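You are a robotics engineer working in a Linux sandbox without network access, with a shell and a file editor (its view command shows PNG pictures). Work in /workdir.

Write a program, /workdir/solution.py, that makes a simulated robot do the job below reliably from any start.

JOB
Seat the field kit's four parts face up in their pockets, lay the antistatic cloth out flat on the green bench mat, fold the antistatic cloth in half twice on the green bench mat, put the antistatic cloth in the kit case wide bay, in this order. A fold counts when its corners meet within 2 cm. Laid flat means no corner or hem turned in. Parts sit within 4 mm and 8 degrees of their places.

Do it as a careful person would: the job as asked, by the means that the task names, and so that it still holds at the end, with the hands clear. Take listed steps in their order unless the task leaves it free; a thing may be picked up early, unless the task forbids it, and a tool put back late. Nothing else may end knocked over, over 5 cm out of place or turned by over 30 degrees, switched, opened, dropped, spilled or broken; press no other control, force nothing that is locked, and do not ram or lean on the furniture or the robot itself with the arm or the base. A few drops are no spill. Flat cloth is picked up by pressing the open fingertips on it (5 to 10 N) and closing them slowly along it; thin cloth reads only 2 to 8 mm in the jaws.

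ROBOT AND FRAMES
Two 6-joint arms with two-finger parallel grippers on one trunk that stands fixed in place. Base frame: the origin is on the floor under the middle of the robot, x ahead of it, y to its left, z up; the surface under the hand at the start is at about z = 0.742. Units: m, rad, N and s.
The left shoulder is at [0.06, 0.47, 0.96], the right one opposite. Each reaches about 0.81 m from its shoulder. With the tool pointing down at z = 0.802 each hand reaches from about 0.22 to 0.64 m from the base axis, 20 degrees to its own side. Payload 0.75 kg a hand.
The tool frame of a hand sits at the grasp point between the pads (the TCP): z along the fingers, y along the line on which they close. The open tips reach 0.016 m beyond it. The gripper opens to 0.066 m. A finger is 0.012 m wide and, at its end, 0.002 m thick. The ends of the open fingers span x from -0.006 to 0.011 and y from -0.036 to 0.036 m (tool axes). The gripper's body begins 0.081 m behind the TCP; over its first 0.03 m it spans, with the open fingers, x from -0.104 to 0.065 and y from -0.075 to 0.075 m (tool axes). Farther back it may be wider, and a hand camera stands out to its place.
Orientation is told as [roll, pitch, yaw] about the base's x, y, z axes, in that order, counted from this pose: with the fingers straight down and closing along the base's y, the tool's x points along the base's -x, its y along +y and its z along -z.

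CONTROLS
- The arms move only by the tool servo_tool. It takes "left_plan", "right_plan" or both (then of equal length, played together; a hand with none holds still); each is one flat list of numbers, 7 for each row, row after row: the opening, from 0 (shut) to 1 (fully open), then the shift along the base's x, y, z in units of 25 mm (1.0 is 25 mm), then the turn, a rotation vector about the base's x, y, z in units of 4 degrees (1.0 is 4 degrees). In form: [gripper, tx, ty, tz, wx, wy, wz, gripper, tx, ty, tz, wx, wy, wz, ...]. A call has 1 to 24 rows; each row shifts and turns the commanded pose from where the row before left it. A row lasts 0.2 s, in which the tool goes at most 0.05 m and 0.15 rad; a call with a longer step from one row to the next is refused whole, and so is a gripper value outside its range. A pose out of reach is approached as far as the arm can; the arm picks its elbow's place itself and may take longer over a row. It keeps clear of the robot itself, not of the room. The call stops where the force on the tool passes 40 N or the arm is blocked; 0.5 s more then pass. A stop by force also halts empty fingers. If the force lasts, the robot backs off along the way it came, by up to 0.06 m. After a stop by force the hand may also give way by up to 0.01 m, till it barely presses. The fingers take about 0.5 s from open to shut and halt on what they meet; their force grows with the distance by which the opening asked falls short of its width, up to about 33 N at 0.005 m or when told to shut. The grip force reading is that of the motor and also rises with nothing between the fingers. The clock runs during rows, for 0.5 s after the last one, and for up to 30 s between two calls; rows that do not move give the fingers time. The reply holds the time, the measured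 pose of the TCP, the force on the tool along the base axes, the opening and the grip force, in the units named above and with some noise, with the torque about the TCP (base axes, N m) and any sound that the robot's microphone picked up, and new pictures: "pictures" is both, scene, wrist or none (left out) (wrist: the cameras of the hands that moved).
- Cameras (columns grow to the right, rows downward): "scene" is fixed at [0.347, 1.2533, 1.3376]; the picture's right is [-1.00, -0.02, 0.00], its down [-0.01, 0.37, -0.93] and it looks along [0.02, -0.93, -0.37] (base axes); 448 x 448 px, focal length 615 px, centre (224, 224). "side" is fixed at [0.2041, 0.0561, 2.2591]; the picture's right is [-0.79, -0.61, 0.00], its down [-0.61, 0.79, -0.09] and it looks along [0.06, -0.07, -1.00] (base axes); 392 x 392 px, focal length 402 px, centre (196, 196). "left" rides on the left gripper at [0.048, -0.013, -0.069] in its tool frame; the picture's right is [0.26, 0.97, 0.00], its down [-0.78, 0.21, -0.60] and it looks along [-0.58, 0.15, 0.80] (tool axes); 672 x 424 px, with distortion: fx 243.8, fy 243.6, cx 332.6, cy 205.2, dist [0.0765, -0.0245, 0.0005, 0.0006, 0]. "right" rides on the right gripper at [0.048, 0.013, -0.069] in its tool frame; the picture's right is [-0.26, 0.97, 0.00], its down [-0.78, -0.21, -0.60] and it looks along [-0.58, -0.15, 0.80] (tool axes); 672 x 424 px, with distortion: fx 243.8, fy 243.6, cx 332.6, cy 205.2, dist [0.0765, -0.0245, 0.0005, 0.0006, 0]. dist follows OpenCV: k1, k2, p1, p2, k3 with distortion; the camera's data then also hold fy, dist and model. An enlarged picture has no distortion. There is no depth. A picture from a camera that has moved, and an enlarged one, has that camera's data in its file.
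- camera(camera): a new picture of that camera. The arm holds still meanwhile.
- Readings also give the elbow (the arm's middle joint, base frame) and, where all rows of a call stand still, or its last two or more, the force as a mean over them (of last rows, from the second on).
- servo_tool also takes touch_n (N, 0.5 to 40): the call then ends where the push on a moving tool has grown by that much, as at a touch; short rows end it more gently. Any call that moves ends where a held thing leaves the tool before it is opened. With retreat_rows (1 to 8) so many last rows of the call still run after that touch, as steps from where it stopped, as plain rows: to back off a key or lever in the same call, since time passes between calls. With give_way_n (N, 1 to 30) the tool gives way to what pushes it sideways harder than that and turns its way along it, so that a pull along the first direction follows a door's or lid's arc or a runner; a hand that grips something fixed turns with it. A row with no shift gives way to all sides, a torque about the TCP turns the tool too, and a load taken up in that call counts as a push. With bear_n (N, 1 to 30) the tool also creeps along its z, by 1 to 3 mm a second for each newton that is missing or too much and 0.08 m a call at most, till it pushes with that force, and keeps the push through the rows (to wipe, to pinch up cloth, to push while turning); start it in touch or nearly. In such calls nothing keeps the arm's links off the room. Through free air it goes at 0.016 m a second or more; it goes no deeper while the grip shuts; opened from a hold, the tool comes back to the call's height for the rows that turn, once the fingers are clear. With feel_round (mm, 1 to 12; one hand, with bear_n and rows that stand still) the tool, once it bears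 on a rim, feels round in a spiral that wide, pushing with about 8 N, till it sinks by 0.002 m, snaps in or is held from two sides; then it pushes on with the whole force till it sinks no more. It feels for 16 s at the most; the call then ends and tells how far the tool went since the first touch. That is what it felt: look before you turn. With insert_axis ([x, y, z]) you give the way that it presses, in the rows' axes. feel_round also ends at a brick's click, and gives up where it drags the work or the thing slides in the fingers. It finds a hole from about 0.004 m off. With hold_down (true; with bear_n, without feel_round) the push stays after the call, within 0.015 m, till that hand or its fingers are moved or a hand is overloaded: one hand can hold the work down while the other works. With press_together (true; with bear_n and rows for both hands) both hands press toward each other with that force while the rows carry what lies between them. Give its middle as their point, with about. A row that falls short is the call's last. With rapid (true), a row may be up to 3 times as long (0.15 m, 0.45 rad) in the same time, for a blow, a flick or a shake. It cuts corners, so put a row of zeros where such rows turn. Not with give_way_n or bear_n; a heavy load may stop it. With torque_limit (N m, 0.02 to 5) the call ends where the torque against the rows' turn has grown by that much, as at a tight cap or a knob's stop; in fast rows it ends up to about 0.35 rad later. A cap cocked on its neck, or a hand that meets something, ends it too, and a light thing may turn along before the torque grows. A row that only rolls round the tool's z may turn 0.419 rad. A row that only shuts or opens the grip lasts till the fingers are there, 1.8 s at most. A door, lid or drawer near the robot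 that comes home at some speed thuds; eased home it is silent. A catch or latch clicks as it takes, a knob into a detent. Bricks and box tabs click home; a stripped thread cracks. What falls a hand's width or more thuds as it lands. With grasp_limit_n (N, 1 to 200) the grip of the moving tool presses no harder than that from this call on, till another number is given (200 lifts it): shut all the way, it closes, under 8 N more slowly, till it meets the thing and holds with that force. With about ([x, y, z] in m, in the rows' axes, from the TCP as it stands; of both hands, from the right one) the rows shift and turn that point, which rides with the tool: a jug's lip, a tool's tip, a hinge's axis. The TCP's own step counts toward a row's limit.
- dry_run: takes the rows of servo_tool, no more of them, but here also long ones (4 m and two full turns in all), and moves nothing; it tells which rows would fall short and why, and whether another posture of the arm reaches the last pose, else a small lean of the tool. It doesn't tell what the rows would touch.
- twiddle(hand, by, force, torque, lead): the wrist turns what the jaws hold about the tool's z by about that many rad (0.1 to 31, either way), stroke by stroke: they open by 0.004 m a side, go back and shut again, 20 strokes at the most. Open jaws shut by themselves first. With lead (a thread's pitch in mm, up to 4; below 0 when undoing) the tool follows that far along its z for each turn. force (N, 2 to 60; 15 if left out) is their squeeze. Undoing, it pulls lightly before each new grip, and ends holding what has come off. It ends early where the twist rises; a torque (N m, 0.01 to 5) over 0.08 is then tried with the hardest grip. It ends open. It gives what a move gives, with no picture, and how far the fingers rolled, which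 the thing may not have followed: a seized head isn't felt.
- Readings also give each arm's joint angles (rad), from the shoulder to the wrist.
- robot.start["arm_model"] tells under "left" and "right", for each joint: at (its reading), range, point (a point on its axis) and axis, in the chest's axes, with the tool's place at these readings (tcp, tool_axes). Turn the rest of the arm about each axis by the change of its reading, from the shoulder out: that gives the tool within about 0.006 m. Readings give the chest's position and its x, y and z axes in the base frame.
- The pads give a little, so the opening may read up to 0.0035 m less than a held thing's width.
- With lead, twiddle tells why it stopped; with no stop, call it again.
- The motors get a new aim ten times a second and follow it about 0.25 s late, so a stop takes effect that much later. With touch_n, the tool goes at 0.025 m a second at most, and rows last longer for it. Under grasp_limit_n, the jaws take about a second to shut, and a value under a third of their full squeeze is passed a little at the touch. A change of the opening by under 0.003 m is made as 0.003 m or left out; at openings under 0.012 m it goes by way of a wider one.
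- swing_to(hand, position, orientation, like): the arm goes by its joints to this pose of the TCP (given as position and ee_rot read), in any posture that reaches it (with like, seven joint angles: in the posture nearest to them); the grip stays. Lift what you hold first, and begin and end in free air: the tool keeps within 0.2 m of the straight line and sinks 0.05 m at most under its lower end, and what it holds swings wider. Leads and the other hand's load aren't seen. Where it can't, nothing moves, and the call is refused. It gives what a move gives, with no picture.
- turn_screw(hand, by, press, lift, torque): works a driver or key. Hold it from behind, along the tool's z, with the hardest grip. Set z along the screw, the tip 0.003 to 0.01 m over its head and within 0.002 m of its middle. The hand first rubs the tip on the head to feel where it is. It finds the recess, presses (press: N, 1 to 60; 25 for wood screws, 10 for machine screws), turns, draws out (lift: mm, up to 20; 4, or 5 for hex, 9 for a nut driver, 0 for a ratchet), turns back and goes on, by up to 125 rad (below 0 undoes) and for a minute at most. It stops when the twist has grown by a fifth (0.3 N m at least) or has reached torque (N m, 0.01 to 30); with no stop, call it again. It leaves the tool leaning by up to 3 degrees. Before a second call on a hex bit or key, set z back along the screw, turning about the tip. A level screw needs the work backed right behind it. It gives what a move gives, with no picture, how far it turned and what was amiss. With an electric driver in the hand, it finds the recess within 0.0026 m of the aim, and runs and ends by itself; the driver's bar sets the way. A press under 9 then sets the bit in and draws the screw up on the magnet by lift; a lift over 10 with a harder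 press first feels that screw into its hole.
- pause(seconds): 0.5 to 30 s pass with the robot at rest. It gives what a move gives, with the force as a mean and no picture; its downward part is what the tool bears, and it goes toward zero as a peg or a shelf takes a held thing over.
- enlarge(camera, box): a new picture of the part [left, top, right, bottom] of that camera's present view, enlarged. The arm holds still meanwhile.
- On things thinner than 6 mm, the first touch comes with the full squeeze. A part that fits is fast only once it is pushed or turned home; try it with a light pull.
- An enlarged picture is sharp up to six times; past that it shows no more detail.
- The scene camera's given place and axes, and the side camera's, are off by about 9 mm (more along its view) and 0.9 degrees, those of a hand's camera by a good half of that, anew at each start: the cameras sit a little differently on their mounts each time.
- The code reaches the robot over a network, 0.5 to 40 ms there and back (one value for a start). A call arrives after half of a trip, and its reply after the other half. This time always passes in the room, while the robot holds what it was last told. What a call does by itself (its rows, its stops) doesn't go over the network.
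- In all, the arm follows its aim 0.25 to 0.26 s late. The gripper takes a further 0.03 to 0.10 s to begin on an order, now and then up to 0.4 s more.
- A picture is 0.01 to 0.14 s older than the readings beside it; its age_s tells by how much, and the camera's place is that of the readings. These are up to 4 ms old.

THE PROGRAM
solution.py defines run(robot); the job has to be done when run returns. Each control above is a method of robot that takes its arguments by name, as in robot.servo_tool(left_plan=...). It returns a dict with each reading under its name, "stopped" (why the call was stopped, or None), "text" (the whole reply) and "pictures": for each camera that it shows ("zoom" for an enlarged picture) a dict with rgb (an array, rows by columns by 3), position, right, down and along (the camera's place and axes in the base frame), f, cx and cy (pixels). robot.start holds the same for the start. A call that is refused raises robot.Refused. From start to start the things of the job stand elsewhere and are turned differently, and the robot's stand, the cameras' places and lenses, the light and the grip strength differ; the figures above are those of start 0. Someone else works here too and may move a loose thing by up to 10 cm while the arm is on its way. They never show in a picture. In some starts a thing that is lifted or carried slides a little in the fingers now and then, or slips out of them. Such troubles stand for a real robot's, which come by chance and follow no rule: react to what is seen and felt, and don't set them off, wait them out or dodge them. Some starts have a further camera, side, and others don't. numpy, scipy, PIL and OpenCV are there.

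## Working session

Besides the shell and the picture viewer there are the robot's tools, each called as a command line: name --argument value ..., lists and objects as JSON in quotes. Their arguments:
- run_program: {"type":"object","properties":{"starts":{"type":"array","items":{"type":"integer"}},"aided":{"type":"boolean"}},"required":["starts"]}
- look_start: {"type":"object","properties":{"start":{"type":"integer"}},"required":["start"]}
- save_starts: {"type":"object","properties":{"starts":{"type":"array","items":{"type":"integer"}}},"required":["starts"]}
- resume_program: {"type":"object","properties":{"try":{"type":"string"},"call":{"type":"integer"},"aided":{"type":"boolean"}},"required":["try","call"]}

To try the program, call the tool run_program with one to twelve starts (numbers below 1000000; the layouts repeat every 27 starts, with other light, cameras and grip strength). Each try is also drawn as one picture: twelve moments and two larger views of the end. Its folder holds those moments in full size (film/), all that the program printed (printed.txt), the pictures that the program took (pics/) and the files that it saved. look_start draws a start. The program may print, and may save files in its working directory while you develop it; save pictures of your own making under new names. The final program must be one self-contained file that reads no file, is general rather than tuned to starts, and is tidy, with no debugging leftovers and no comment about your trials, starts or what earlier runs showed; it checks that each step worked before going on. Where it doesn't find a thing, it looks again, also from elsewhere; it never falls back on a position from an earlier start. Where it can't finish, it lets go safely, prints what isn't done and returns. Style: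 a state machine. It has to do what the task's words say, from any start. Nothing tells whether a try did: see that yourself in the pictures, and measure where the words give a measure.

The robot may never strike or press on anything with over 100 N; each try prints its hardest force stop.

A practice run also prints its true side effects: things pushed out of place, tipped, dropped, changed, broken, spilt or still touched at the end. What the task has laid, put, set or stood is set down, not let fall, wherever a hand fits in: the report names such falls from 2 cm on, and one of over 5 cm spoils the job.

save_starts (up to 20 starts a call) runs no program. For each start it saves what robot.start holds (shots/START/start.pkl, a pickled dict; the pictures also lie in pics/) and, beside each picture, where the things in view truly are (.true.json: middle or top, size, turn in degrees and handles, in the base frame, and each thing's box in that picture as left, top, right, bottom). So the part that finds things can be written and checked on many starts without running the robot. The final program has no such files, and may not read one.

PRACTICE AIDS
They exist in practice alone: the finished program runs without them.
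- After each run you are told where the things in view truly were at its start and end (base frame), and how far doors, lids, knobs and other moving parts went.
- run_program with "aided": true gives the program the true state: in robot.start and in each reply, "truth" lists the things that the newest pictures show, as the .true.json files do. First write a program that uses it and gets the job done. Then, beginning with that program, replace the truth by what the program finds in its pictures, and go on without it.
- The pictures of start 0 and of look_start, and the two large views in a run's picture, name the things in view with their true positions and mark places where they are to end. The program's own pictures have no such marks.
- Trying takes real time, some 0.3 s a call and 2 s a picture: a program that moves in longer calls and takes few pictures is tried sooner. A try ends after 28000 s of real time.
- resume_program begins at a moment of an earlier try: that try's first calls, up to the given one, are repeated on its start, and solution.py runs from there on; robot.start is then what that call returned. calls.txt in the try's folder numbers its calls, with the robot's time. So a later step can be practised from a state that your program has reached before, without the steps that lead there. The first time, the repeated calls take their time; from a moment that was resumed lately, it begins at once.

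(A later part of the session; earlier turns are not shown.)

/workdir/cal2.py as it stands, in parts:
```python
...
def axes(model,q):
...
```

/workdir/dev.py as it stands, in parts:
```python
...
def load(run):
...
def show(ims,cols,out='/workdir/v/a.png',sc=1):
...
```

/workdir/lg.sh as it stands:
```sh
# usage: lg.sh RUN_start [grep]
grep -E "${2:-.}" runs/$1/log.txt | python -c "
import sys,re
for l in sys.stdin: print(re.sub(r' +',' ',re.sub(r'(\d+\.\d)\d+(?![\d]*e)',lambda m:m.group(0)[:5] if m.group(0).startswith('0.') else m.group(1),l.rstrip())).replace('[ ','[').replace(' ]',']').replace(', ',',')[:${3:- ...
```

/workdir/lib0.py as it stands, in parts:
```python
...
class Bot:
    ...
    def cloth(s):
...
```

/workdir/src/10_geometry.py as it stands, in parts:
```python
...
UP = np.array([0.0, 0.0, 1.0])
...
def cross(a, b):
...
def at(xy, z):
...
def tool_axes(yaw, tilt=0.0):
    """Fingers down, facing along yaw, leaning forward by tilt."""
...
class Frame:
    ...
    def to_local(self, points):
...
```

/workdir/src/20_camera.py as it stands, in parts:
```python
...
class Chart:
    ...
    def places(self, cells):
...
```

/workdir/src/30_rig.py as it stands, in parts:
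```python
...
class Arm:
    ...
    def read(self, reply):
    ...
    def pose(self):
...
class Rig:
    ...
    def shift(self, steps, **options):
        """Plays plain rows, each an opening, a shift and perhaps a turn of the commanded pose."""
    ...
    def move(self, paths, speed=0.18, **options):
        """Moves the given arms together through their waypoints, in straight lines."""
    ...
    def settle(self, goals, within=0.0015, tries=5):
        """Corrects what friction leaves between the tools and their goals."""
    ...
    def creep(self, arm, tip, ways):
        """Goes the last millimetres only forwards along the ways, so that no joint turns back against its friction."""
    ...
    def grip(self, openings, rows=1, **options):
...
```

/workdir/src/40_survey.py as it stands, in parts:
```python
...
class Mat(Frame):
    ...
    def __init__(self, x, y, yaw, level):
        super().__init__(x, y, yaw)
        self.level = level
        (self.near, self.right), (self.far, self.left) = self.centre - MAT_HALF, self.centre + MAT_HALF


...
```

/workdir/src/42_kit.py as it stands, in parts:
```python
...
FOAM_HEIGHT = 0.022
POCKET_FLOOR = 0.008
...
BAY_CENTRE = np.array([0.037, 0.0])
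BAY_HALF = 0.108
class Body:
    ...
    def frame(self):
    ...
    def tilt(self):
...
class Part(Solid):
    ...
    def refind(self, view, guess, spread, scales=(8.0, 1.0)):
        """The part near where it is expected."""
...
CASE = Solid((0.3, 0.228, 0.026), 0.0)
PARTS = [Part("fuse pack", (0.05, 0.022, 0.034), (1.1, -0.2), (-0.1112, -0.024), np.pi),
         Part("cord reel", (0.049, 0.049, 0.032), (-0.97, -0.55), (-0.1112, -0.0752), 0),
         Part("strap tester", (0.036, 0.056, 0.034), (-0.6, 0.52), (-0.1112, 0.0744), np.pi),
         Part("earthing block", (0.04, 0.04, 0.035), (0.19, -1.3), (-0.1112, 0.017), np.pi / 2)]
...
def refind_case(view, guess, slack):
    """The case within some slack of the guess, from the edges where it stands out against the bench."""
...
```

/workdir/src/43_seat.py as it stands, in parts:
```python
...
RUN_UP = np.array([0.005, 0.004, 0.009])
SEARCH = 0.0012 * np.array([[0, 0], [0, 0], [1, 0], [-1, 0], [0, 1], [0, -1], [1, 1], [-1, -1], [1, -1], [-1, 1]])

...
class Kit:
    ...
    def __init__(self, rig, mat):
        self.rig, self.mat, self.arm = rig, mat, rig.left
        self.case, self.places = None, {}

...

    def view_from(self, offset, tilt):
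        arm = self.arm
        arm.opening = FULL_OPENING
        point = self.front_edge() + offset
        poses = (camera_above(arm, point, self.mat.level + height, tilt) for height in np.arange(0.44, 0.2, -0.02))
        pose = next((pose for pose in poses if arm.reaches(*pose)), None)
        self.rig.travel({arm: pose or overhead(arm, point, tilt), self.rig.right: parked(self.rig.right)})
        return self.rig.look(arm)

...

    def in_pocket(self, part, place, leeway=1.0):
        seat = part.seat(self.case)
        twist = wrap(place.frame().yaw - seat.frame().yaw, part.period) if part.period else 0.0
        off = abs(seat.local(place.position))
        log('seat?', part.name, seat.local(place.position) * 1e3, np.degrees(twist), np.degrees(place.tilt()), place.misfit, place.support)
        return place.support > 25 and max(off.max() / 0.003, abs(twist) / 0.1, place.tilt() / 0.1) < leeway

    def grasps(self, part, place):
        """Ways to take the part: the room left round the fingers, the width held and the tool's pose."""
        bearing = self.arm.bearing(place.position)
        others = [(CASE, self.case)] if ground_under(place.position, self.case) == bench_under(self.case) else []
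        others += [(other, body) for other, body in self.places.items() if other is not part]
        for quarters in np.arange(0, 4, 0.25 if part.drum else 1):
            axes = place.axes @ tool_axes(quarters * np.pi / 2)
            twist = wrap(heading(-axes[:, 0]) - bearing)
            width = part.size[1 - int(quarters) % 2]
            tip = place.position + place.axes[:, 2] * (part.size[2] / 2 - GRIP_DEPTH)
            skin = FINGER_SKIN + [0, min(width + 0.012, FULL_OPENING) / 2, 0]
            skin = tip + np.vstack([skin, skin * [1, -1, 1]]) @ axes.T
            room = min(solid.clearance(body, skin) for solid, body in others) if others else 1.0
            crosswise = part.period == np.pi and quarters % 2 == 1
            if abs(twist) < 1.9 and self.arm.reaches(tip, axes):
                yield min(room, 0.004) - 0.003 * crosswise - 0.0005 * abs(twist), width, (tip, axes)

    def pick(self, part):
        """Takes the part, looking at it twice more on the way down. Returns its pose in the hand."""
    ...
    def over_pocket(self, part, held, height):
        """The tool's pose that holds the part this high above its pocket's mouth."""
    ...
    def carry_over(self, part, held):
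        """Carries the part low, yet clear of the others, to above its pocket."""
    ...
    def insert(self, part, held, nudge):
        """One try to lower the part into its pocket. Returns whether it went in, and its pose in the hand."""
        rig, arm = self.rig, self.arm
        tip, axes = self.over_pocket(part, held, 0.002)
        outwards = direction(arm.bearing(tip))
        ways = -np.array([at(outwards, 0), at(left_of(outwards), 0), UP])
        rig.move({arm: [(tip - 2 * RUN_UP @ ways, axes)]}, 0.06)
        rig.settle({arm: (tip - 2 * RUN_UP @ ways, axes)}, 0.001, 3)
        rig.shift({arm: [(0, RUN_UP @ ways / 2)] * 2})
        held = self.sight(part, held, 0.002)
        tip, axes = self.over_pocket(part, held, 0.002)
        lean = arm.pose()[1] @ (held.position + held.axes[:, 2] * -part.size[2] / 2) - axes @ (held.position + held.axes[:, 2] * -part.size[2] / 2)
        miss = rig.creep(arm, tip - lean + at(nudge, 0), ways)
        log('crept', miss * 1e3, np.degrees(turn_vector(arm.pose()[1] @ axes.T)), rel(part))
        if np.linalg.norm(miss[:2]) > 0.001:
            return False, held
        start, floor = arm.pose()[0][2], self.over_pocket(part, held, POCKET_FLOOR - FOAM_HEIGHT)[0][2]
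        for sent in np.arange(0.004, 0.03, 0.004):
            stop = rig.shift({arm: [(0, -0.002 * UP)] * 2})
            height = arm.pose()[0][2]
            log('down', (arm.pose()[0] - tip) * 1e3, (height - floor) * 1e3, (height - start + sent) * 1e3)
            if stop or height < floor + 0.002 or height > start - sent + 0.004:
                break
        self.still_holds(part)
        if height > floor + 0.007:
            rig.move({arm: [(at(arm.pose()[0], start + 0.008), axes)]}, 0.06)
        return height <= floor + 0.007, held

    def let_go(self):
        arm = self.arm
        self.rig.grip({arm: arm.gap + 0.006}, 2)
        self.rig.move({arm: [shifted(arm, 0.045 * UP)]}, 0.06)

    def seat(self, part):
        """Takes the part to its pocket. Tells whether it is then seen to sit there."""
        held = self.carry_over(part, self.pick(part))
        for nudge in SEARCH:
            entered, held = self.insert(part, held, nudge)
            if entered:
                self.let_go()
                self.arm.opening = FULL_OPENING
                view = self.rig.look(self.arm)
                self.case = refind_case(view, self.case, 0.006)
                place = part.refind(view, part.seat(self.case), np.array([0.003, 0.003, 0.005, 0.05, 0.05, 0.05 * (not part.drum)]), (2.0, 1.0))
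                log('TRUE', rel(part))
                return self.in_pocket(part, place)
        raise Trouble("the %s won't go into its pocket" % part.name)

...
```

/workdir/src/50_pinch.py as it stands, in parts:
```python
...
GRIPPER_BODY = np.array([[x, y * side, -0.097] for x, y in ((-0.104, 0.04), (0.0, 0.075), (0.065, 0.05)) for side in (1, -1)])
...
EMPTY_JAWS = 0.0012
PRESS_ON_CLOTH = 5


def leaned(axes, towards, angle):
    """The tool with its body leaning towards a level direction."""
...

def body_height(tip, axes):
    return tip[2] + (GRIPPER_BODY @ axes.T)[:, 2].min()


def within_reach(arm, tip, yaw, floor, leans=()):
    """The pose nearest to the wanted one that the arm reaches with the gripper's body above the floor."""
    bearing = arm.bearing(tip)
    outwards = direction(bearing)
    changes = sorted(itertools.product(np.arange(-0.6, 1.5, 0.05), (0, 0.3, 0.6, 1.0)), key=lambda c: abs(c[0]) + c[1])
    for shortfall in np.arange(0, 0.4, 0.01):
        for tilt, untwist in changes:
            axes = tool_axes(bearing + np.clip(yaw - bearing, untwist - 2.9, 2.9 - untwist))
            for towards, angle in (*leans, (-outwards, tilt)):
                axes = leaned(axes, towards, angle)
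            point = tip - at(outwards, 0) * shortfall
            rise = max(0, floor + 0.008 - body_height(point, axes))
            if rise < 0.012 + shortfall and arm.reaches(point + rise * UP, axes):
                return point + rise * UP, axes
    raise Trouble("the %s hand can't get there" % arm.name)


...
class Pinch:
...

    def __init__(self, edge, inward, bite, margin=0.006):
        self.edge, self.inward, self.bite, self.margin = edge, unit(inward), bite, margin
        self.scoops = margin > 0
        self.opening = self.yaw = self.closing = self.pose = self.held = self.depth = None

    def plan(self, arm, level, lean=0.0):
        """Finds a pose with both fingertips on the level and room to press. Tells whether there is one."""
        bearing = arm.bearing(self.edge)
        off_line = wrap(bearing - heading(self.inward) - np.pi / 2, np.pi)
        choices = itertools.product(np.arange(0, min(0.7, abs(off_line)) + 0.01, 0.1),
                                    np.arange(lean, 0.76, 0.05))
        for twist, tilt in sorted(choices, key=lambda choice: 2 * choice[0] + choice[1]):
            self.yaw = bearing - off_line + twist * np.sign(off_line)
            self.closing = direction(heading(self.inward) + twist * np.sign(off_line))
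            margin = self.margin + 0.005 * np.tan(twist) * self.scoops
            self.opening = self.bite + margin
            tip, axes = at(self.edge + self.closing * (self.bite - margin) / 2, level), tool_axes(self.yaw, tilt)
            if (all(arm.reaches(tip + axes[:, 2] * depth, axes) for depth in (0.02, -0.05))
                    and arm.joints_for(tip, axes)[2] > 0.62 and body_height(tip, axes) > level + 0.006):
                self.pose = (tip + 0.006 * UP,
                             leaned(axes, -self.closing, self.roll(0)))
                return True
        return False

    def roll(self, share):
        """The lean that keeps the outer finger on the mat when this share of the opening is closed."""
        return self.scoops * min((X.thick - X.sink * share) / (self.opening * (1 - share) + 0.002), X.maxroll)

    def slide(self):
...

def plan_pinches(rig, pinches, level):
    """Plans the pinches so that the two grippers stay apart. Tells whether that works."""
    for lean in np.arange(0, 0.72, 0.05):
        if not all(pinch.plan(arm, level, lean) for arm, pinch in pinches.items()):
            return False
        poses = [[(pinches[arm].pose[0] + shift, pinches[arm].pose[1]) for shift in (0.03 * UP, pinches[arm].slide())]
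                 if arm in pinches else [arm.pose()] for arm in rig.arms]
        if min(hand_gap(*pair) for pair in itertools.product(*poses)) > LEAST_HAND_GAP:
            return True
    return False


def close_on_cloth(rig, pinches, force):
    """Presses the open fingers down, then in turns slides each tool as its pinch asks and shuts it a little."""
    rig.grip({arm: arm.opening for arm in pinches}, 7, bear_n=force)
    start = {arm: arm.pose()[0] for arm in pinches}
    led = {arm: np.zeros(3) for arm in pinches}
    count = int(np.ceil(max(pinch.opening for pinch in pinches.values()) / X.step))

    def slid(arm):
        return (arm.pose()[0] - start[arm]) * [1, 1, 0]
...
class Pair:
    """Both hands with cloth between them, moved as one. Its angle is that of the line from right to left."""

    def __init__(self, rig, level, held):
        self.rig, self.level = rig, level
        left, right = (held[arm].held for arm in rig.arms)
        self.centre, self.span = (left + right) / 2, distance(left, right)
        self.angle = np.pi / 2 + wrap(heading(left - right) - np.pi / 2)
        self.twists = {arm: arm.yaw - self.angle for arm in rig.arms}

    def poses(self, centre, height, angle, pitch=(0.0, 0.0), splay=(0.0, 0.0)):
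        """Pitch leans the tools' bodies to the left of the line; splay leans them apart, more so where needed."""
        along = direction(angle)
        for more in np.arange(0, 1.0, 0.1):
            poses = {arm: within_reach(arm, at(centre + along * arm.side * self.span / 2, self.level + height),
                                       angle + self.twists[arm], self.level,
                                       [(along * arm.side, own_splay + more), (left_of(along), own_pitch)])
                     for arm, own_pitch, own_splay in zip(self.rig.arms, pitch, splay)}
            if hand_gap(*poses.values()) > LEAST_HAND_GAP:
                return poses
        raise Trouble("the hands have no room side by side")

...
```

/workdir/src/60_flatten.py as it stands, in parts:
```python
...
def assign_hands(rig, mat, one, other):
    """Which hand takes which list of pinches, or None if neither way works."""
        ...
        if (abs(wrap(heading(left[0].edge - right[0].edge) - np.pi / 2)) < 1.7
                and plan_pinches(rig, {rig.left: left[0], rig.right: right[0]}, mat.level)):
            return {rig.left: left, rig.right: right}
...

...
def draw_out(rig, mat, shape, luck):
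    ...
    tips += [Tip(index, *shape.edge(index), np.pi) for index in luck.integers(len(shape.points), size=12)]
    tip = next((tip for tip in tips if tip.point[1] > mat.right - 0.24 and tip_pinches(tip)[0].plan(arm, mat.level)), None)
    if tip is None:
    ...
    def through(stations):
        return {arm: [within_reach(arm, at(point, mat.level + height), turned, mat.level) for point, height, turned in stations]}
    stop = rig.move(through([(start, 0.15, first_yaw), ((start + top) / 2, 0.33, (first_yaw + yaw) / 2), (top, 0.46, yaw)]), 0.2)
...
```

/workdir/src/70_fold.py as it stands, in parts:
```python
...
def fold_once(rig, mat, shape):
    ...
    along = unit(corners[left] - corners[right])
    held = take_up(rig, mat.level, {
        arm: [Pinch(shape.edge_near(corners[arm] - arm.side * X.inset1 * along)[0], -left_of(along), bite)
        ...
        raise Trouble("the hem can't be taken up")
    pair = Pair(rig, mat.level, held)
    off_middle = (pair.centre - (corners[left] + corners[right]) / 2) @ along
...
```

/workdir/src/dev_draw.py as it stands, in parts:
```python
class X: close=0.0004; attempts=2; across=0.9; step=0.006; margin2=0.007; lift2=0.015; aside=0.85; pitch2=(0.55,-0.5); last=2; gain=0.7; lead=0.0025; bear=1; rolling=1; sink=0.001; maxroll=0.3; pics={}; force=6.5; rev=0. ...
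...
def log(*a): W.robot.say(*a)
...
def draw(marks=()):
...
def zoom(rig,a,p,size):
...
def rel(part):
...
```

```bash
cd /workdir; cat h2m.py; cat h1m.py; cat g4m.py; cat seq.py; ls runs | sed 's/_start/ /' | awk '{a[$1]=a[$1]" "$2} END{for(k in a) print k":"a[k]}' | sort | tail -22; grep -l "V" runs/03[5-9]*/log.txt | head
```

```text
def body(rig,mat):
    L,R=rig.arms
    sh=see_cloth(rig,mat,mat.centre+[-0.1,0]); nl,nr,fr,fl=sh.corners(); u=unit(fl-nl); v=-left_of(u)
    T=[(R,nr+0.07*u+0.012*v+0.0*u,-v,'2lay'),(R,nl+0.06*u,v,'2lay'),(R,nl-0.02*u-0.0*v+0.06*v,v,'mat'),(L,fl-0.03*u,v,'2lay'),(L,fl-0.06*u-0.045*v,v,'mat')]
    T[0]=(R,nr+0.07*u,-v,'2lay'); T[2]=(R,nl+0.03*u-0.04*v,v,'mat')
    for a,p,d,name in T:
        o=rig.arms[a is L]; rig.travel({o:parked(o)})
        P=Pinch(p if name=='mat' else sh.edge_near(p)[0],d,0.03,0.009); X.thick=0.008; X.maxroll=0.5
        if not P.plan(a,mat.level): log('no pose'); continue
        a.opening=P.opening; tip,ax=P.pose
        rig.move({a:[(tip+0.08*UP,ax),(tip+0.02*UP,ax)]}); rig.settle({a:(tip+0.018*UP,ax)},0.002,2); rig.move({a:[(tip+0.003*UP,ax)]},0.06); rig.settle({a:(tip+0.003*UP,ax)},0.0015,3)
        rig.grip({a:a.opening},8,bear_n=7); way=at(P.closing,0); out=[]
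        for s in [0]+[-1]*9+[1]*7:
            spin=np.cross(way,UP)*0.03*s
            if s: rig.shift({a:[(a.opening,(1e-4*UP-np.cross(spin,ax@a.TIP))/3,spin/3)]*3},bear_n=7)
            t,A=a.pose(); y=A[:,1]*np.sign(A[:,1]@way); out.append((y[2]*P.opening*1e3,(t[2]-mat.level)*1e3,(t-tip)@way*1e3))
        log('V',a.name,name,'tilt %.2f'%np.arccos(-ax[2,2]),np.round(out,2).tolist())
        rig.move({a:[shifted(a,0.07*UP)]})
run=guarded(body,True)
def body(rig,mat):
    L,R=rig.arms; rng=np.random.default_rng()
    sh=see_cloth(rig,mat,mat.centre+[-0.1,0]); nl,nr,fr,fl=sh.corners(); u=unit(fl-nl); v=-left_of(u); X.pics=dict(pictures='wrist')
    T=[(R,nl+0.04*u,v),(L,fl-0.025*u,v),(R,nr+0.04*u,-v),(R,fr-0.025*u,-v),(R,(nl+nr)/2,u)]
    for i,(a,p,d) in enumerate(T):
        X.rolling,X.force,X.sink,X.bear=1,7,0.001,0
        o=rig.arms[a is L]; rig.travel({o:parked(o)})
        held=take_up(rig,mat.level,{a:[Pinch(sh.edge_near(p)[0],d,0.034,0.007,0,0.0,0.002)]})
        n=len(W.robot.log)
        if held:
            P=held[a]; rig.move({a:[(at(P.held+0.025*d,mat.level+0.06),P.pose[1])]},0.06,pictures='wrist'); k=K()
            rig.move({a:[(at(P.edge+P.depth*d,mat.level+0.012),P.pose[1])]},0.06); g=a.gap; let_go(rig,[a],-d)
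        else: g=0;k=None
        log('TRIAL',i,X.rolling,X.force,g,n,k); W.hist.append(g)
run=guarded(body,True)
def body(rig,mat):
    sh=see_cloth(rig,mat,mat.centre+[-0.1,0]); log(K()); X.pics=dict(pictures='wrist')
    guess=fold_again(rig,mat,sh); tag('fold2'); sh=see_cloth(rig,mat,guess); c=sh.corners(); W.hist.append(spread()); log('FOLD2',spread(),c.round(4).tolist()); zoom(rig,rig.right,sh.centre,0.25); scene_zoom(rig,at(sh.centre,mat.level+0.02),0.3)
run=guarded(body,True)
from dev import *
def seq(run,ids,cols=7,sc=0.75):
    L,rig,V,extra=load(run); ims=[]
    for i in ids:
        r=L[i][2]; c,p=list(r['pictures'].items())[0]; a=getattr(rig,c); a.read(r); v=View(p,*a.eye(a.joints_at(p))); q=v.pixels(a.pose()[0]).astype(int)
        im=v.rgb[max(q[1]-110,0):q[1]+50,q[0]-90:q[0]+90]; ims.append(cv2.resize(im*1.3,None,fx=sc,fy=sc,interpolation=cv2.INTER_CUBIC))
    show(ims,cols); return L,rig
def trials(run,sc=0.75):
    L,rig,V,extra=load(run); rows=[]; cur=[]
    T=[int(l.split()[0]) for l in open(f'runs/{run}/log.txt') if ' TRIAL ' in l]; a0=0; ims=[]
    for t in T:
        ids=[i for i in range(a0,t+1) if L[i][0]=='servo_tool' and L[i][2]['pictures']]; a0=t+1
        ids=(ids[:1]*8+ids)[-7:]
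        for i in ids:
            r=L[i][2]; c,p=list(r['pictures'].items())[0]; a=getattr(rig,c); a.read(r); v=View(p,*a.eye(a.joints_at(p))); q=v.pixels(a.pose()[0]).astype(int)
            im=v.rgb[max(q[1]-110,0):q[1]+50,q[0]-90:q[0]+90] if i!=ids[-1] else cv2.resize(v.rgb[max(q[1]-160,0):q[1]+80,q[0]-135:q[0]+135],(180,160))
            ims.append(cv2.resize(im*1.3,None,fx=sc,fy=sc,interpolation=cv2.INTER_CUBIC))
        a.read(L[ids[0]][2]); p0=a.pose()[0]; out=[]
        for i in ids[:-1]: a.read(L[i][2]); out.append('%.0f/%.1f/%.0f'%(distance(a.pose()[0],p0)*1e3,a.pose()[0][2]*1e3-742,L[i][2][a.name+'_force'][2]))
        print(*out)
    show(ims,7)
def strip(runs,sc=0.8,cols=7):
    ims=[]
    for run in runs:
        L,rig,V,extra=load(run); last=-9; out=[]
        for i,(n,kw,r) in enumerate(L):
            if n=='servo_tool' and r['pictures']:
                if i-last>3:
                    while len(ims)%cols: ims.append(np.zeros((8,8,3)))
                    print(*out); out=[]; p0=None
                last=i; c,p=list(r['pictures'].items())[0]; a=getattr(rig,c); a.read(r); v=View(p,*a.eye(a.joints_at(p))); q=v.pixels(a.pose()[0]).astype(int)
                p0=a.pose()[0] if p0 is None else p0
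                out.append('%.0f/%.1f/%.0f%s'%(distance(a.pose()[0],p0)*1e3,a.pose()[0][2]*1e3-742,r[a.name+'_force'][2],'S'*bool(r['stopped'])))
                ims.append(cv2.resize(v.rgb[max(q[1]-110,0):q[1]+50,q[0]-90:q[0]+90]*1.3,None,fx=sc,fy=sc,interpolation=cv2.INTER_CUBIC))
        print(*out)
    show(ims,cols)
def strip2(runs,arm,sc=0.8,cols=8):
    ims=[]
    for run in runs:
        L,rig,V,extra=load(run); out=[]; a=getattr(rig,arm); p0=None
        for i,(n,kw,r) in enumerate(L):
            if arm in r['pictures'] and (n=='servo_tool' or (n=='camera' and a.gap<0.012 and len(out)<8 and out)):
                p=r['pictures'][arm]
                if n=='servo_tool': a.read(r)
                v=View(p,*a.eye(a.joints_at(p))); q=v.pixels(v.position+(a.pose()[0]-a.eye(a.joints)[0])@a.eye(a.joints)[1]@v.axes.T).astype(int)
                p0=a.pose()[0] if p0 is None else p0
                if n=='servo_tool': out.append('%.0f/%.1f/%.0f%s'%(distance(a.pose()[0],p0)*1e3,(a.pose()[0][2]-extra['mat'][3])*1e3,r[a.name+'_force'][2],'S'*bool(r['stopped'])))
                else: out+=['']*8
                ims.append(cv2.resize(v.rgb[max(q[1]-110,0):q[1]+50,q[0]-90:q[0]+90]*1.3,None,fx=sc,fy=sc,interpolation=cv2.INTER_CUBIC))
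        while len(ims)%cols: ims.append(np.zeros((8,8,3)))
        print(*out)
    return ims
029: 11 12 13 14 16 3 4 5 7 8
030: 11 12 15 16 17 18 19 3 4 5
031: 4
032: 17
033: 1 11 13 15 17 21 22 4
034: 4
035: 4
036: 4
037: 17
038: 4
039: 17
040: 4
041: 17
042: 4
043: 17
044: 4
045: 17
046: 16 20 23 3 5 7
047: 5
048: 16 20 3 5 7
049: 5
050: 16 20 26 3 5 7
```

```bash
cd /workdir; grep -h " V " runs/04[0-5]*/log.txt | python -c "
import sys,re,numpy as np
for l in sys.stdin:
    a=np.array(eval(l[l.index('[['):])); print(l.split()[3:7]); print('  rise',a[:,0].round(1).tolist()); print('  z   ',a[:,1].round(1).tolist())
" | tr -d ',' | cut -c1-120
```

```text
['right' '2lay' 'tilt' '0.20']
  rise [7.4 6.2 5.1 4.1 2.7 1.6 0.7 -0.6 -1.7 -3.0 -2.3 -1.0 0.0 1.3 2.6 3.8 4.7]
  z    [2.8 2.4 1.6 1.0 0.2 -0.5 -0.0 0.7 1.6 1.9 1.5 0.8 0.0 -0.5 0.1 1.0 1.5]
['right' '2lay' 'tilt' '0.28']
  rise [6.5 5.7 4.5 3.3 2.3 1.0 -0.0 -1.3 -2.6 -3.6 -3.0 -1.8 -0.7 0.5 1.6 2.9 4.0]
  z    [3.4 3.1 2.4 1.7 1.3 0.3 0.2 0.8 1.4 2.0 1.8 1.2 0.6 0.6 1.0 1.5 2.2]
['right' 'mat' 'tilt' '0.49']
  rise [6.8 6.3 5.2 4.1 2.9 1.3 -0.0 -1.3 -2.5 -3.7 -3.3 -2.1 -0.8 0.4 1.5 2.6 3.9]
  z    [9.8 2.8 2.3 1.8 1.0 1.0 1.7 2.3 3.0 3.9 3.9 3.2 2.5 1.9 1.4 1.3 1.8]
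['left' '2lay' 'tilt' '0.20']
  rise [7.8 6.9 5.9 4.7 3.6 2.6 1.4 0.6 -0.6 -1.8 -1.0 0.1 1.5 2.5 3.6 4.9 5.8]
  z    [2.5 1.8 1.3 0.5 -0.1 -0.5 -0.9 -0.5 0.3 0.7 0.0 -0.5 -0.9 -0.4 0.1 0.7 1.2]
['left' 'mat' 'tilt' '0.20']
  rise [7.8 6.8 5.7 4.5 3.4 2.2 1.2 -0.1 -1.0 -2.2 -1.5 -0.5 0.8 2.0 3.0 4.1 5.5]
  z    [2.2 1.8 1.2 0.5 -0.1 -0.7 -1.3 -2.0 -1.4 -0.8 -1.3 -1.9 -1.6 -0.9 -0.4 0.1 0.9]
['right' '2lay' 'tilt' '0.20']
  rise [7.4 6.4 5.3 4.0 2.9 1.8 0.8 -0.5 -1.8 -2.7 -1.9 -0.8 0.6 1.6 2.9 4.0 5.0]
  z    [2.4 1.9 1.4 0.7 -0.0 -0.6 -0.3 0.6 1.1 1.6 1.2 0.5 0.0 -0.5 -0.2 0.6 1.3]
['right' '2lay' 'tilt' '0.25']
  rise [6.9 5.9 4.9 3.6 2.4 1.2 0.0 -1.2 -2.5 -3.6 -2.9 -1.6 -0.6 0.7 1.9 2.9 4.3]
  z    [5.1 4.6 4.0 3.2 2.5 2.2 2.8 3.5 4.1 4.6 4.5 3.8 3.0 2.6 2.3 2.6 3.7]
['right' 'mat' 'tilt' '0.40']
  rise [6.6 5.8 4.6 3.5 2.2 0.9 -0.3 -1.7 -2.8 -4.0 -3.4 -2.1 -1.0 0.2 1.5 2.5 3.7]
  z    [6.6 6.1 5.2 4.7 4.2 4.4 5.0 5.6 6.4 6.8 6.5 6.0 5.5 4.8 4.3 4.4 4.9]
['left' '2lay' 'tilt' '0.20']
  rise [7.8 7.1 5.7 4.6 3.4 2.1 1.4 0.3 -0.8 -1.8 -1.1 0.0 1.3 2.3 3.4 4.6 5.9]
  z    [3.1 2.7 1.9 1.2 0.8 0.1 -0.2 0.2 1.1 1.5 1.0 0.5 -0.1 0.2 0.8 1.4 2.2]
['left' 'mat' 'tilt' '0.20']
  rise [7.9 7.0 5.8 4.7 3.7 2.5 1.2 0.2 -0.9 -2.0 -1.4 -0.2 0.9 2.1 3.2 4.5 5.6]
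  z    [3.1 2.8 1.9 1.4 0.9 0.2 -0.7 -1.3 -0.8 -0.1 -0.6 -1.2 -0.8 -0.1 0.6 1.3 2.0]
```

```bash
cd /workdir; ls runs/041_start17/pics runs/043_start17/pics runs/040_start4/pics 2>/dev/null | grep -v json | tr '\n' ' '; for r in 038_start4 039_start17 040_start4 041_start17 042_start4 043_start17; do echo $r; sh lg.sh $r "FOLD2| P " 200; done
```

```text
runs/040_start4/pics: 212_left.png 215_right.png 218_right.png 227_left.png 229_left.png 231_left.png 234_left.png 236_left.png 238_left.png 249_right.png 252_right.png 254_right.png 256_right.png 258_right.png 260_right.png 265_right.png 266_left.png 269_left.png 271_right.png 278_right.png 279_zoom.png 289_left.png 292_right.png 295_right.png 297_right.png 298_zoom.png 299_zoom.png  runs/041_start17/pics: 226_left.png 229_right.png 232_right.png 241_left.png 243_left.png 245_left.png 247_left.png 250_left.png 252_left.png 265_right.png 267_right.png 270_right.png 272_right.png 274_right.png 276_right.png 281_right.png 282_left.png 285_left.png 287_right.png 294_right.png 295_zoom.png 305_left.png 308_right.png 311_right.png 313_right.png 314_zoom.png 315_zoom.png  runs/043_start17/pics: 226_left.png 229_right.png 232_right.png 243_left.png 245_left.png 248_left.png 252_left.png 264_right.png 267_right.png 270_right.png 274_right.png 279_right.png 280_left.png 283_left.png 285_right.png 293_right.png 294_zoom.png 303_left.png 306_right.png 309_right.png 312_right.png 313_zoom.png 314_zoom.png 038_start4
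33 t249 P right scoop 0.032 tilt 0.55 0.003 OK
33 t249 P left scoop 0.032 tilt 0.05 0.002 OK
60 t275 FOLD2 [19,33,48,199,199,207] [[0.309,0.048],[0.301,-0.118],[0.482,-0.125],[0.484,0.056]]
039_start17
33 t261 P right scoop 0.032 tilt 0.65 0.009 OK
33 t261 P left scoop 0.032 tilt 0.07 0.002 OK
63 t290 FOLD2 [26,36,48,194,206,219] [[0.303,0.062],[0.308,-0.126],[0.473,-0.128],[0.488,0.047]]
040_start4
30 t242 P left scoop 0.032 tilt 0.05 0.002 OK
50 t269 P right scoop 0.032 tilt 0.30 0.006 OK
81 t298 FOLD2 [11,19,19,31,33,35] [[0.286,0.070],[0.271,-0.099],[0.438,-0.119],[0.462,0.054]]
041_start17
30 t257 P left scoop 0.032 tilt 0.07 0.002 OK
52 t287 P right scoop 0.032 tilt 0.30 0.002 OK
83 t315 FOLD2 [22,26,30,35,39,42] [[0.295,0.059],[0.297,-0.119],[0.465,-0.130],[0.483,0.050]]
042_start4
33 t237 P left scoop 0.02 tilt 0.07 0.003 OK
55 t267 P right scoop 0.02 tilt 0.26 0.002 OK
043_start17
30 t252 P left scoop 0.02 tilt 0.07 0.002 OK
51 t276 P right scoop 0.02 tilt 0.41 0.001 OK
82 t304 FOLD2 [25,33,44,173,190,200] [[0.300,0.057],[0.313,-0.119],[0.478,-0.126],[0.478,0.059]]
```

```bash
cd /workdir; python - <<'E'
from dev import *
ims=[cv2.imread(f)[:,:,::-1] for f in ['runs/040_start4/pics/298_zoom.png','runs/040_start4/pics/299_zoom.png','runs/041_start17/pics/314_zoom.png','runs/041_start17/pics/315_zoom.png']]
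print([i.shape for i in ims])
show([cv2.resize(i,(int(i.shape[1]*300/i.shape[0]),300),interpolation=cv2.INTER_AREA) for i in ims],2)
E
```

```text
[(422, 672, 3), (448, 448, 3), (422, 672, 3), (448, 448, 3)]
```

View /workdir/v/a.png

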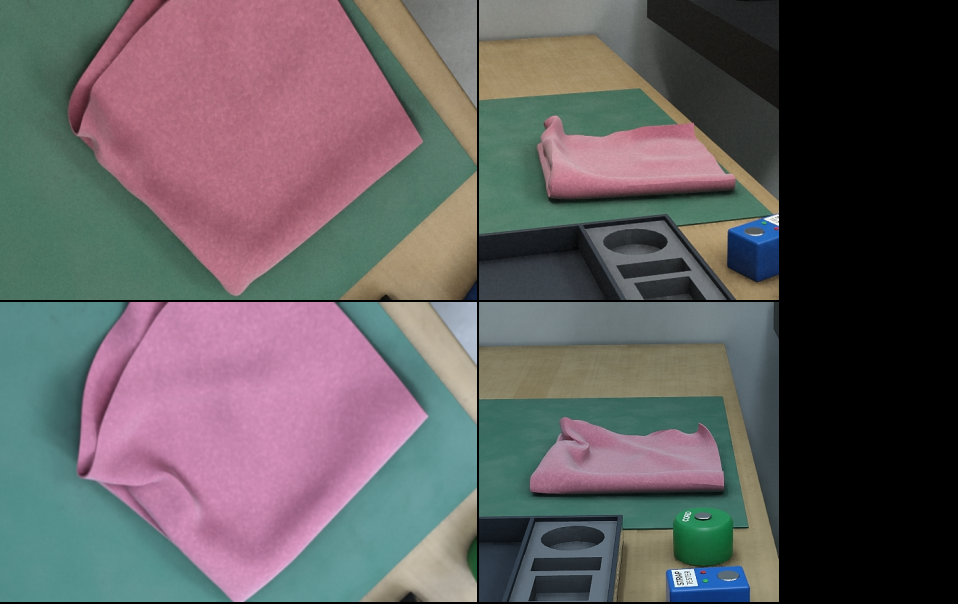

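```bash
cd /workdir; ls -d runs/018*; ls runs/018*/pics | grep zoom.png | tr '\n' ' '; python - <<'E'
from dev import *
fs=sorted(glob.glob('runs/018*/pics/*zoom.png'))[-6:]
ims=[cv2.imread(f)[:,:,::-1] for f in fs]
show([cv2.resize(i[:, (i.shape[1]-i.shape[0])//2:][:, :i.shape[0]],(260,260),interpolation=cv2.INTER_AREA) for i in ims],3)
E
```

```text
runs/018_start4
311_zoom.png 312_zoom.png 323_zoom.png 325_zoom.png 327_zoom.png 334_zoom.png 336_zoom.png 
```

View /workdir/v/a.png

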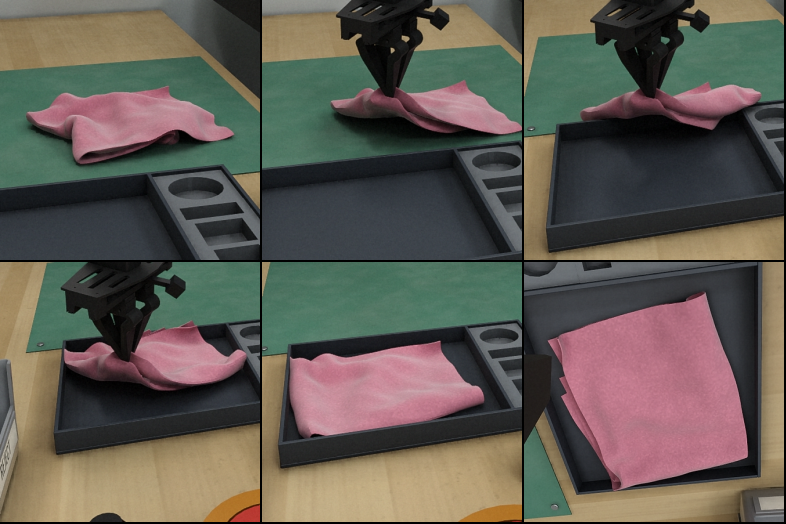

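```bash
cd /workdir; python - <<'E'
from dev import *
for run in '038_start4 039_start17 040_start4 041_start17 042_start4 043_start17'.split():
    L,rig,V,extra=load(run); a=rig.right; out=[]; on=False
    for i,(n,kw,r) in enumerate(L):
        if 'right_plan' not in kw: continue
        a.read(r); t,A=a.pose()
        if 'bear_n' in kw and not on and not out: on=True; t0=t
        if on:
            y=A[:,1]*-np.sign(A[1,1])
            if 'bear_n' in kw: out.append('%.0f:%.2f,%.1f,%.0f'%(a.gap*1e3,y[2],(t[2]-extra['mat'][3])*1e3,(t-t0)@y*1e3))
            if a.gap<0.01: on=False
    print(run,*out)
E
```

```text
038_start4 39:0.04,1.4,0 39:0.03,1.7,0 33:0.03,1.9,2 28:0.02,2.3,5 22:0.02,2.5,8 15:0.04,2.3,12 10:0.05,2.8,14
039_start17 39:0.05,5.6,0 39:0.04,5.6,-0 34:0.04,5.6,3 27:0.03,6.1,5 22:0.04,6.1,10 16:0.05,6.0,16
040_start4 42:0.04,-0.2,0 40:0.03,0.0,1 35:0.03,0.4,3 30:0.03,0.4,7 22:0.04,0.5,12 17:0.05,0.6,16 12:0.08,0.6,21
041_start17 40:0.05,3.4,0 40:0.03,3.4,1 35:0.04,3.7,3 29:0.04,3.6,6 23:0.04,3.7,11 17:0.04,4.3,14 12:0.05,5.0,17
042_start4 27:0.05,3.5,0 27:0.04,0.1,1 26:0.03,0.2,1 21:0.03,0.6,3 21:0.02,0.7,3 14:0.04,0.6,9
043_start17 27:0.07,4.2,0 27:0.06,4.0,-1 26:0.05,4.1,-0 22:0.05,4.5,2 22:0.05,4.6,5 15:0.05,4.8,7 14:0.05,4.7,9
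```

```bash
cd /workdir; cp -r src src_ctx7; python - <<'E'
import re
def sub(f,a,b,n=1):
    s=open(f).read(); assert s.count(a)>=1,(f,a); open(f,'w').write(s.replace(a,b) if n==0 else s.replace(a,b,n))
# ---- parts
f='src/43_seat.py'
sub(f,"SEARCH = 0.0012 * np.array([[0, 0], [0, 0], [1, 0], [-1, 0], [0, 1], [0, -1], [1, 1], [-1, -1], [1, -1], [-1, 1]])",
 "SEARCH = 0.0007 * np.array([[0, 0], [0, 0], [0, 0], [1, 0], [0, 1], [-1, 0], [0, -1], [1, 1], [-1, -1], [1, -1], [-1, 1], [2, 0]])\nDRIFT = np.array([-0.0008, -0.0002])")
sub(f,"max(off.max() / 0.003, abs(twist) / 0.1, place.tilt() / 0.1) < leeway","max(off.max() / 0.005, abs(twist) / 0.14, place.tilt() / 0.19) < 1")
sub(f,"def in_pocket(self, part, place, leeway=1.0):\n","def in_pocket(self, part, view):\n        place = part.refind(view, part.seat(self.case), np.array([0.003, 0.003, 0.005, 0.05, 0.05, 0.05 * (not part.drum)]), (2.0, 1.0))\n")
sub(f,"""                place = part.refind(view, part.seat(self.case), np.array([0.003, 0.003, 0.005, 0.05, 0.05, 0.05 * (not part.drum)]), (2.0, 1.0))
                log('TRUE', rel(part))
                return self.in_pocket(part, place)""","""                log('TRUE', rel(part))
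                return self.in_pocket(part, view)""")
sub(f,"miss = rig.creep(arm, tip - lean + at(nudge, 0), ways)","miss = rig.creep(arm, tip - lean + (nudge - np.median(self.drifts, 0)) @ ways[:2], ways)")
sub(f,"start, floor = arm.pose()[0][2], self.over_pocket(part, held, POCKET_FLOOR - FOAM_HEIGHT)[0][2]","start, floor = arm.pose()[0], self.over_pocket(part, held, POCKET_FLOOR - FOAM_HEIGHT)[0][2]")
sub(f,"(height - start + sent) * 1e3","(height - start[2] + sent) * 1e3")
sub(f,"height > start - sent + 0.004:","height > start[2] - sent + 0.004:")
sub(f,"""        if height > floor + 0.007:
            rig.move({arm: [(at(arm.pose()[0], start + 0.008), axes)]}, 0.06)""","""        if height > floor + 0.007:
            self.drifts.append(0.8 * ways[:2] @ (arm.pose()[0] - start))
            rig.move({arm: [(at(arm.pose()[0], start[2] + 0.008), axes)]}, 0.06)""")
sub(f,"""        held = self.carry_over(part, self.pick(part))
""","""        held = self.carry_over(part, self.pick(part))
        self.drifts = [DRIFT]
""")
sub(f,"self.case, self.places = None, {}","self.case, self.places, self.drifts = None, {}, []")
sub(f,"""    def grasps(self""","""    def unseated(self):
        \"\"\"The parts that aren't seen in their pockets, from either of two places.\"\"\"
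        parts = PARTS
        for offset in ((0.0, -0.05), (0.0, 0.06)):
            if parts:
                view = self.view_from(offset, -0.1, 0.3)
                case = refind_case(view, self.case, 0.01)
                self.case = case if case.support > 40 else self.case
                parts = [part for part in parts if not self.in_pocket(part, view)]
        return parts

    def grasps(self""")
sub(f,"def view_from(self, offset, tilt):","def view_from(self, offset, tilt, highest=0.44):")
sub(f,"np.arange(0.44, 0.2, -0.02)","np.arange(highest, 0.2, -0.02)")
# ---- mat knows the case
f='src/40_survey.py'
sub(f,"        self.level = level\n","        self.level, self.case = level, None\n")
f='src/50_pinch.py'
sub(f,'''def body_height(tip, axes):
    return tip[2] + (GRIPPER_BODY @ axes.T)[:, 2].min()
''','''def outside(frame, points, half, centre=0.0):
    """How far the points lie outside an oblong; negative within it."""
    return (abs(frame.to_local(points)[..., :2] - centre) - half).max(-1)


def headroom(mat, tip, axes):
    """How far the gripper's body stays above the bench, and above the case with the parts in it."""
    points = tip + GRIPPER_BODY @ axes.T
    return (points[:, 2] - mat.level - KIT_HEIGHT * (outside(mat.case, points, CASE.size[:2] / 2) < 0.025)).min()


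def bare_for_fingers(mat, points):
    return bool(np.all((outside(mat.case, points, CASE.size[:2] / 2) > 0.012) | (outside(mat.case, points, BAY_HALF, BAY_CENTRE) < -0.012)))
''')
sub(f,"PRESS_ON_CLOTH = 5\n","PRESS_ON_CLOTH = 6.5\nKIT_HEIGHT = 0.042\n")
sub(f,"def within_reach(arm, tip, yaw, floor, leans=()):","def within_reach(arm, tip, yaw, mat, leans=()):")
sub(f,"with the gripper's body above the floor","with the gripper's body clear")
sub(f,"rise = max(0, floor + 0.008 - body_height(point, axes))","rise = max(0, 0.008 - headroom(mat, point, axes))")
sub(f,"def __init__(self, edge, inward, bite, margin=0.006):","def __init__(self, edge, inward, bite, margin=0.006, layers=1):")
sub(f,"        self.scoops = margin > 0\n","        self.scoops, self.layers, self.slant = margin > 0, layers, 0.0\n")
sub(f,"def plan(self, arm, level, lean=0.0):","def plan(self, arm, mat, lean=0.0):")
sub(f,"/ 2, level), tool_axes(self.yaw, tilt)","/ 2, mat.level), tool_axes(self.yaw, tilt)")
sub(f,"and body_height(tip, axes) > level + 0.006):","and headroom(mat, tip, axes) > 0.006\n                    and bare_for_fingers(mat, self.edge + np.outer([-margin, self.bite], self.closing))):")
sub(f,'''                self.pose = (tip + 0.006 * UP,
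                             leaned(axes, -self.closing, self.roll(0)))''','''                self.pose = tip + 0.006 * UP, leaned(axes, -self.closing, self.roll(0))''')
sub(f,'''        return self.scoops * min((X.thick - X.sink * share) / (self.opening * (1 - share) + 0.002), X.maxroll)
''','''        return self.slant + self.scoops * min((X.thick - X.sink * share) / (self.opening * (1 - share) + 0.002), X.maxroll)

    def read_roll(self, arm):
        line, way = arm.pose()[1][:, 1], at(self.closing, 0)
        return line[2] * np.sign(line @ way)

    def roll_rows(self, arm, angle, shift=np.zeros(3), count=2):
        spin = np.cross(at(self.closing, 0), UP) * angle
        return [(arm.opening, (shift + 1e-4 * UP - np.cross(spin, self.pose[1] @ arm.TIP)) / count, spin / count)] * count
''')
sub(f,"def plan_pinches(rig, pinches, level):","def plan_pinches(rig, mat, pinches):")
sub(f,"pinch.plan(arm, level, lean)","pinch.plan(arm, mat, lean)")
s=open(f).read()
a=s.index("def close_on_cloth"); b=s.index("def let_go")
s=s[:a]+'''def level_fingers(rig, arm, pinch):
    """Rocks the pressing tool from one fingertip to the other: it stands lowest when both touch."""
    marks = []
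    for rise in (0.0065, -0.002):
        rig.shift({arm: pinch.roll_rows(arm, rise / pinch.opening - pinch.read_roll(arm), count=5)}, bear_n=X.force)
        marks.append((pinch.read_roll(arm), arm.pose()[0][2]))
    (high, outer), (low, inner) = marks
    both = np.clip((high + low) / 2 - (outer - inner) / (1.1 * pinch.opening), low, high)
    pinch.slant += both + X.over / pinch.opening - pinch.roll(0)
    for _ in range(2):
        rig.shift({arm: pinch.roll_rows(arm, pinch.roll(0) - pinch.read_roll(arm), count=3)}, bear_n=X.force)
    log('level', np.array(marks) * [pinch.opening * 1e3, 1e3], both * pinch.opening * 1e3, pinch.read_roll(arm) * pinch.opening * 1e3, arm.pose()[0][2] * 1e3,
        (arm.pose()[0] - pinch.pose[0]) * 1e3)


def close_on_cloth(rig, pinches):
    """Presses the open fingers down, then in turns slides each tool as its pinch asks and shuts it a little."""
    force = X.force
    rig.grip({arm: arm.opening for arm in pinches}, 7, bear_n=force)
    for arm, pinch in pinches.items():
        if pinch.layers > 1:
            level_fingers(rig, arm, pinch)
    start = {arm: arm.pose()[0] for arm in pinches}
    led = {arm: np.zeros(3) for arm in pinches}
    count = int(np.ceil(max(pinch.opening for pinch in pinches.values()) / X.step))

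    def slid(arm):
        return (arm.pose()[0] - start[arm]) * [1, 1, 0]
    for step in range(count - 1):
        for attempt in range(X.attempts):
            rows = {}
            for arm, pinch in pinches.items():
                way = at(pinch.closing, 0)
                behind = pinch.slide() * (step + 1) / (count - 0.5) - slid(arm)
                lead = np.clip(behind @ way, 0, 0.006) * way + X.across * (behind - (behind @ way) * way)
                if attempt and np.linalg.norm(lead) < 0.002:
                    continue
                lead += way * X.lead * pinch.scoops * (step == 0)
                led[arm] += lead
                roll = pinch.roll((step + 0.5) / count) - pinch.read_roll(arm) + 0.01 * pinch.scoops * (step == 0)
                rows[arm] = pinch.roll_rows(arm, np.clip(roll, 0, 0.06), lead)
            if rows and rig.shift(rows, bear_n=force):
                led = {arm: slid(arm) for arm in pinches}
                rig.grip({arm: arm.opening for arm in pinches}, 4, bear_n=force)
        rig.shift({arm: [(pinch.opening * (1 - (step + 1) / count) * (step < count - 2), np.zeros(3))]
                   for arm, pinch in pinches.items()}, **X.pics)
    for arm, pinch in pinches.items():
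        pinch.held = arm.pose()[0][:2]
        pinch.depth = pinch.bite + (start[arm] - pinch.pose[0])[:2] @ pinch.closing
        log('slid', arm.name, pinch.depth - pinch.bite, slid(arm)[:2] @ pinch.closing, pinch.opening / 2, 'across', cross(pinch.closing, slid(arm)), led[arm][:2])
    rig.shift({arm: [(0, at(0.6 * (slid(arm) - led[arm]), 0.008))] + [(0, 3e-5 * UP)] * 2 for arm in pinches})


def take_up(rig, mat, choices, lift=0.035):
    """Tries each arm's pinches in turn till all hold cloth. Returns the pinches that hold, or None."""
    waiting, held = {arm: list(pinches) for arm, pinches in choices.items()}, {}
    heights = 0.09, 0.025
    while waiting and all(waiting.values()):
        pinches = {arm: rest.pop(0) for arm, rest in waiting.items()}
        if not plan_pinches(rig, mat, pinches):
            log('no pose')
            break

        def above(height):
            return {arm: (pinch.pose[0] + height * UP, pinch.pose[1]) for arm, pinch in pinches.items()}
        for arm, pinch in pinches.items():
            arm.opening, arm.yaw = pinch.opening, pinch.yaw
            draw([(pinch.pose[0][:2], arm.yaw, pinch.opening)])
        if rig.move({arm: [above(height)[arm] for height in heights] for arm in pinches}, 0.2):
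            break
        heights = 0.025,
        rig.settle(above(0.018), 0.002, 2)
        rig.move({arm: [pose] for arm, pose in above(0).items()}, 0.06)
        rig.settle(above(0), 0.0015, 4)
        close_on_cloth(rig, pinches)
        rig.move({arm: [(at(pinch.held, mat.level + lift), pinch.pose[1])] for arm, pinch in pinches.items()}, 0.06)
        for arm, pinch in pinches.items():
            log('P', arm.name, 'scoop' if pinch.scoops else 'ridge', pinch.bite, 'tilt %.2f' % np.arccos(-pinch.pose[1][2, 2]), arm.gap, 'OK' if arm.gap > EMPTY_JAWS else 'fail')
            if arm.gap > EMPTY_JAWS:
                held[arm] = pinch
                del waiting[arm]
    if waiting:
        let_go(rig, list(choices))
        return None
    return held


'''+s[b:]
s=s.replace("def __init__(self, rig, level, held):\n        self.rig, self.level = rig, level","def __init__(self, rig, mat, held):\n        self.rig, self.mat = rig, mat")
s=s.replace("self.span / 2, self.level + height)","self.span / 2, self.mat.level + height)").replace("angle + self.twists[arm], self.level,","angle + self.twists[arm], self.mat,")
open(f,'w').write(s)
for f in ('src/60_flatten.py','src/70_fold.py'):
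    s=open(f).read()
    s=s.replace("take_up(rig, mat.level,","take_up(rig, mat,").replace("Pair(rig, mat.level,","Pair(rig, mat,").replace(".plan(arm, mat.level)",".plan(arm, mat)").replace("turned, mat.level)","turned, mat)")
    s=s.replace("plan_pinches(rig, {rig.left: left[0], rig.right: right[0]}, mat.level)","plan_pinches(rig, mat, {rig.left: left[0], rig.right: right[0]})")
    open(f,'w').write(s)
E
grep -n "level" src/60_flatten.py src/70_fold.py | cut -c1-150
```

```text
src/60_flatten.py:74:        return {arm: [within_reach(arm, at(point, mat.level + height), turned, mat) for point, height, turned in stations]}
src/60_flatten.py:86:    pair.carry([(pair.centre + (centre - pair.centre) * share, min(level, height), pair.angle + (np.pi / 2 - pair.angle) * share)
src/60_flatten.py:87:                for share, level in ((0.05, 0.13), (0.3, 0.25), (0.65, height), (1, height))], 0.17)
src/70_fold.py:57:    log('placed', [(a.pose()[0] - at(goals[a], mat.level)) * 1e3 for a in rig.arms], [held[a].depth for a in rig.arms])
src/70_fold.py:75:            rig.move({left: [(at(held[left].held, mat.level + X.lift2), leaned(tool_axes(left.yaw), -inward, X.aside))]}, 0.06)
src/70_fold.py:95:    log('placed', [(a.pose()[0] - at(goals[a], mat.level)) * 1e3 for a in rig.arms], [held[a].depth for a in rig.arms])
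src/70_fold.py:96:    peek(rig, right, 'placed'); scene_zoom(rig, at(goal, mat.level + 0.02), 0.3)  # dev
```

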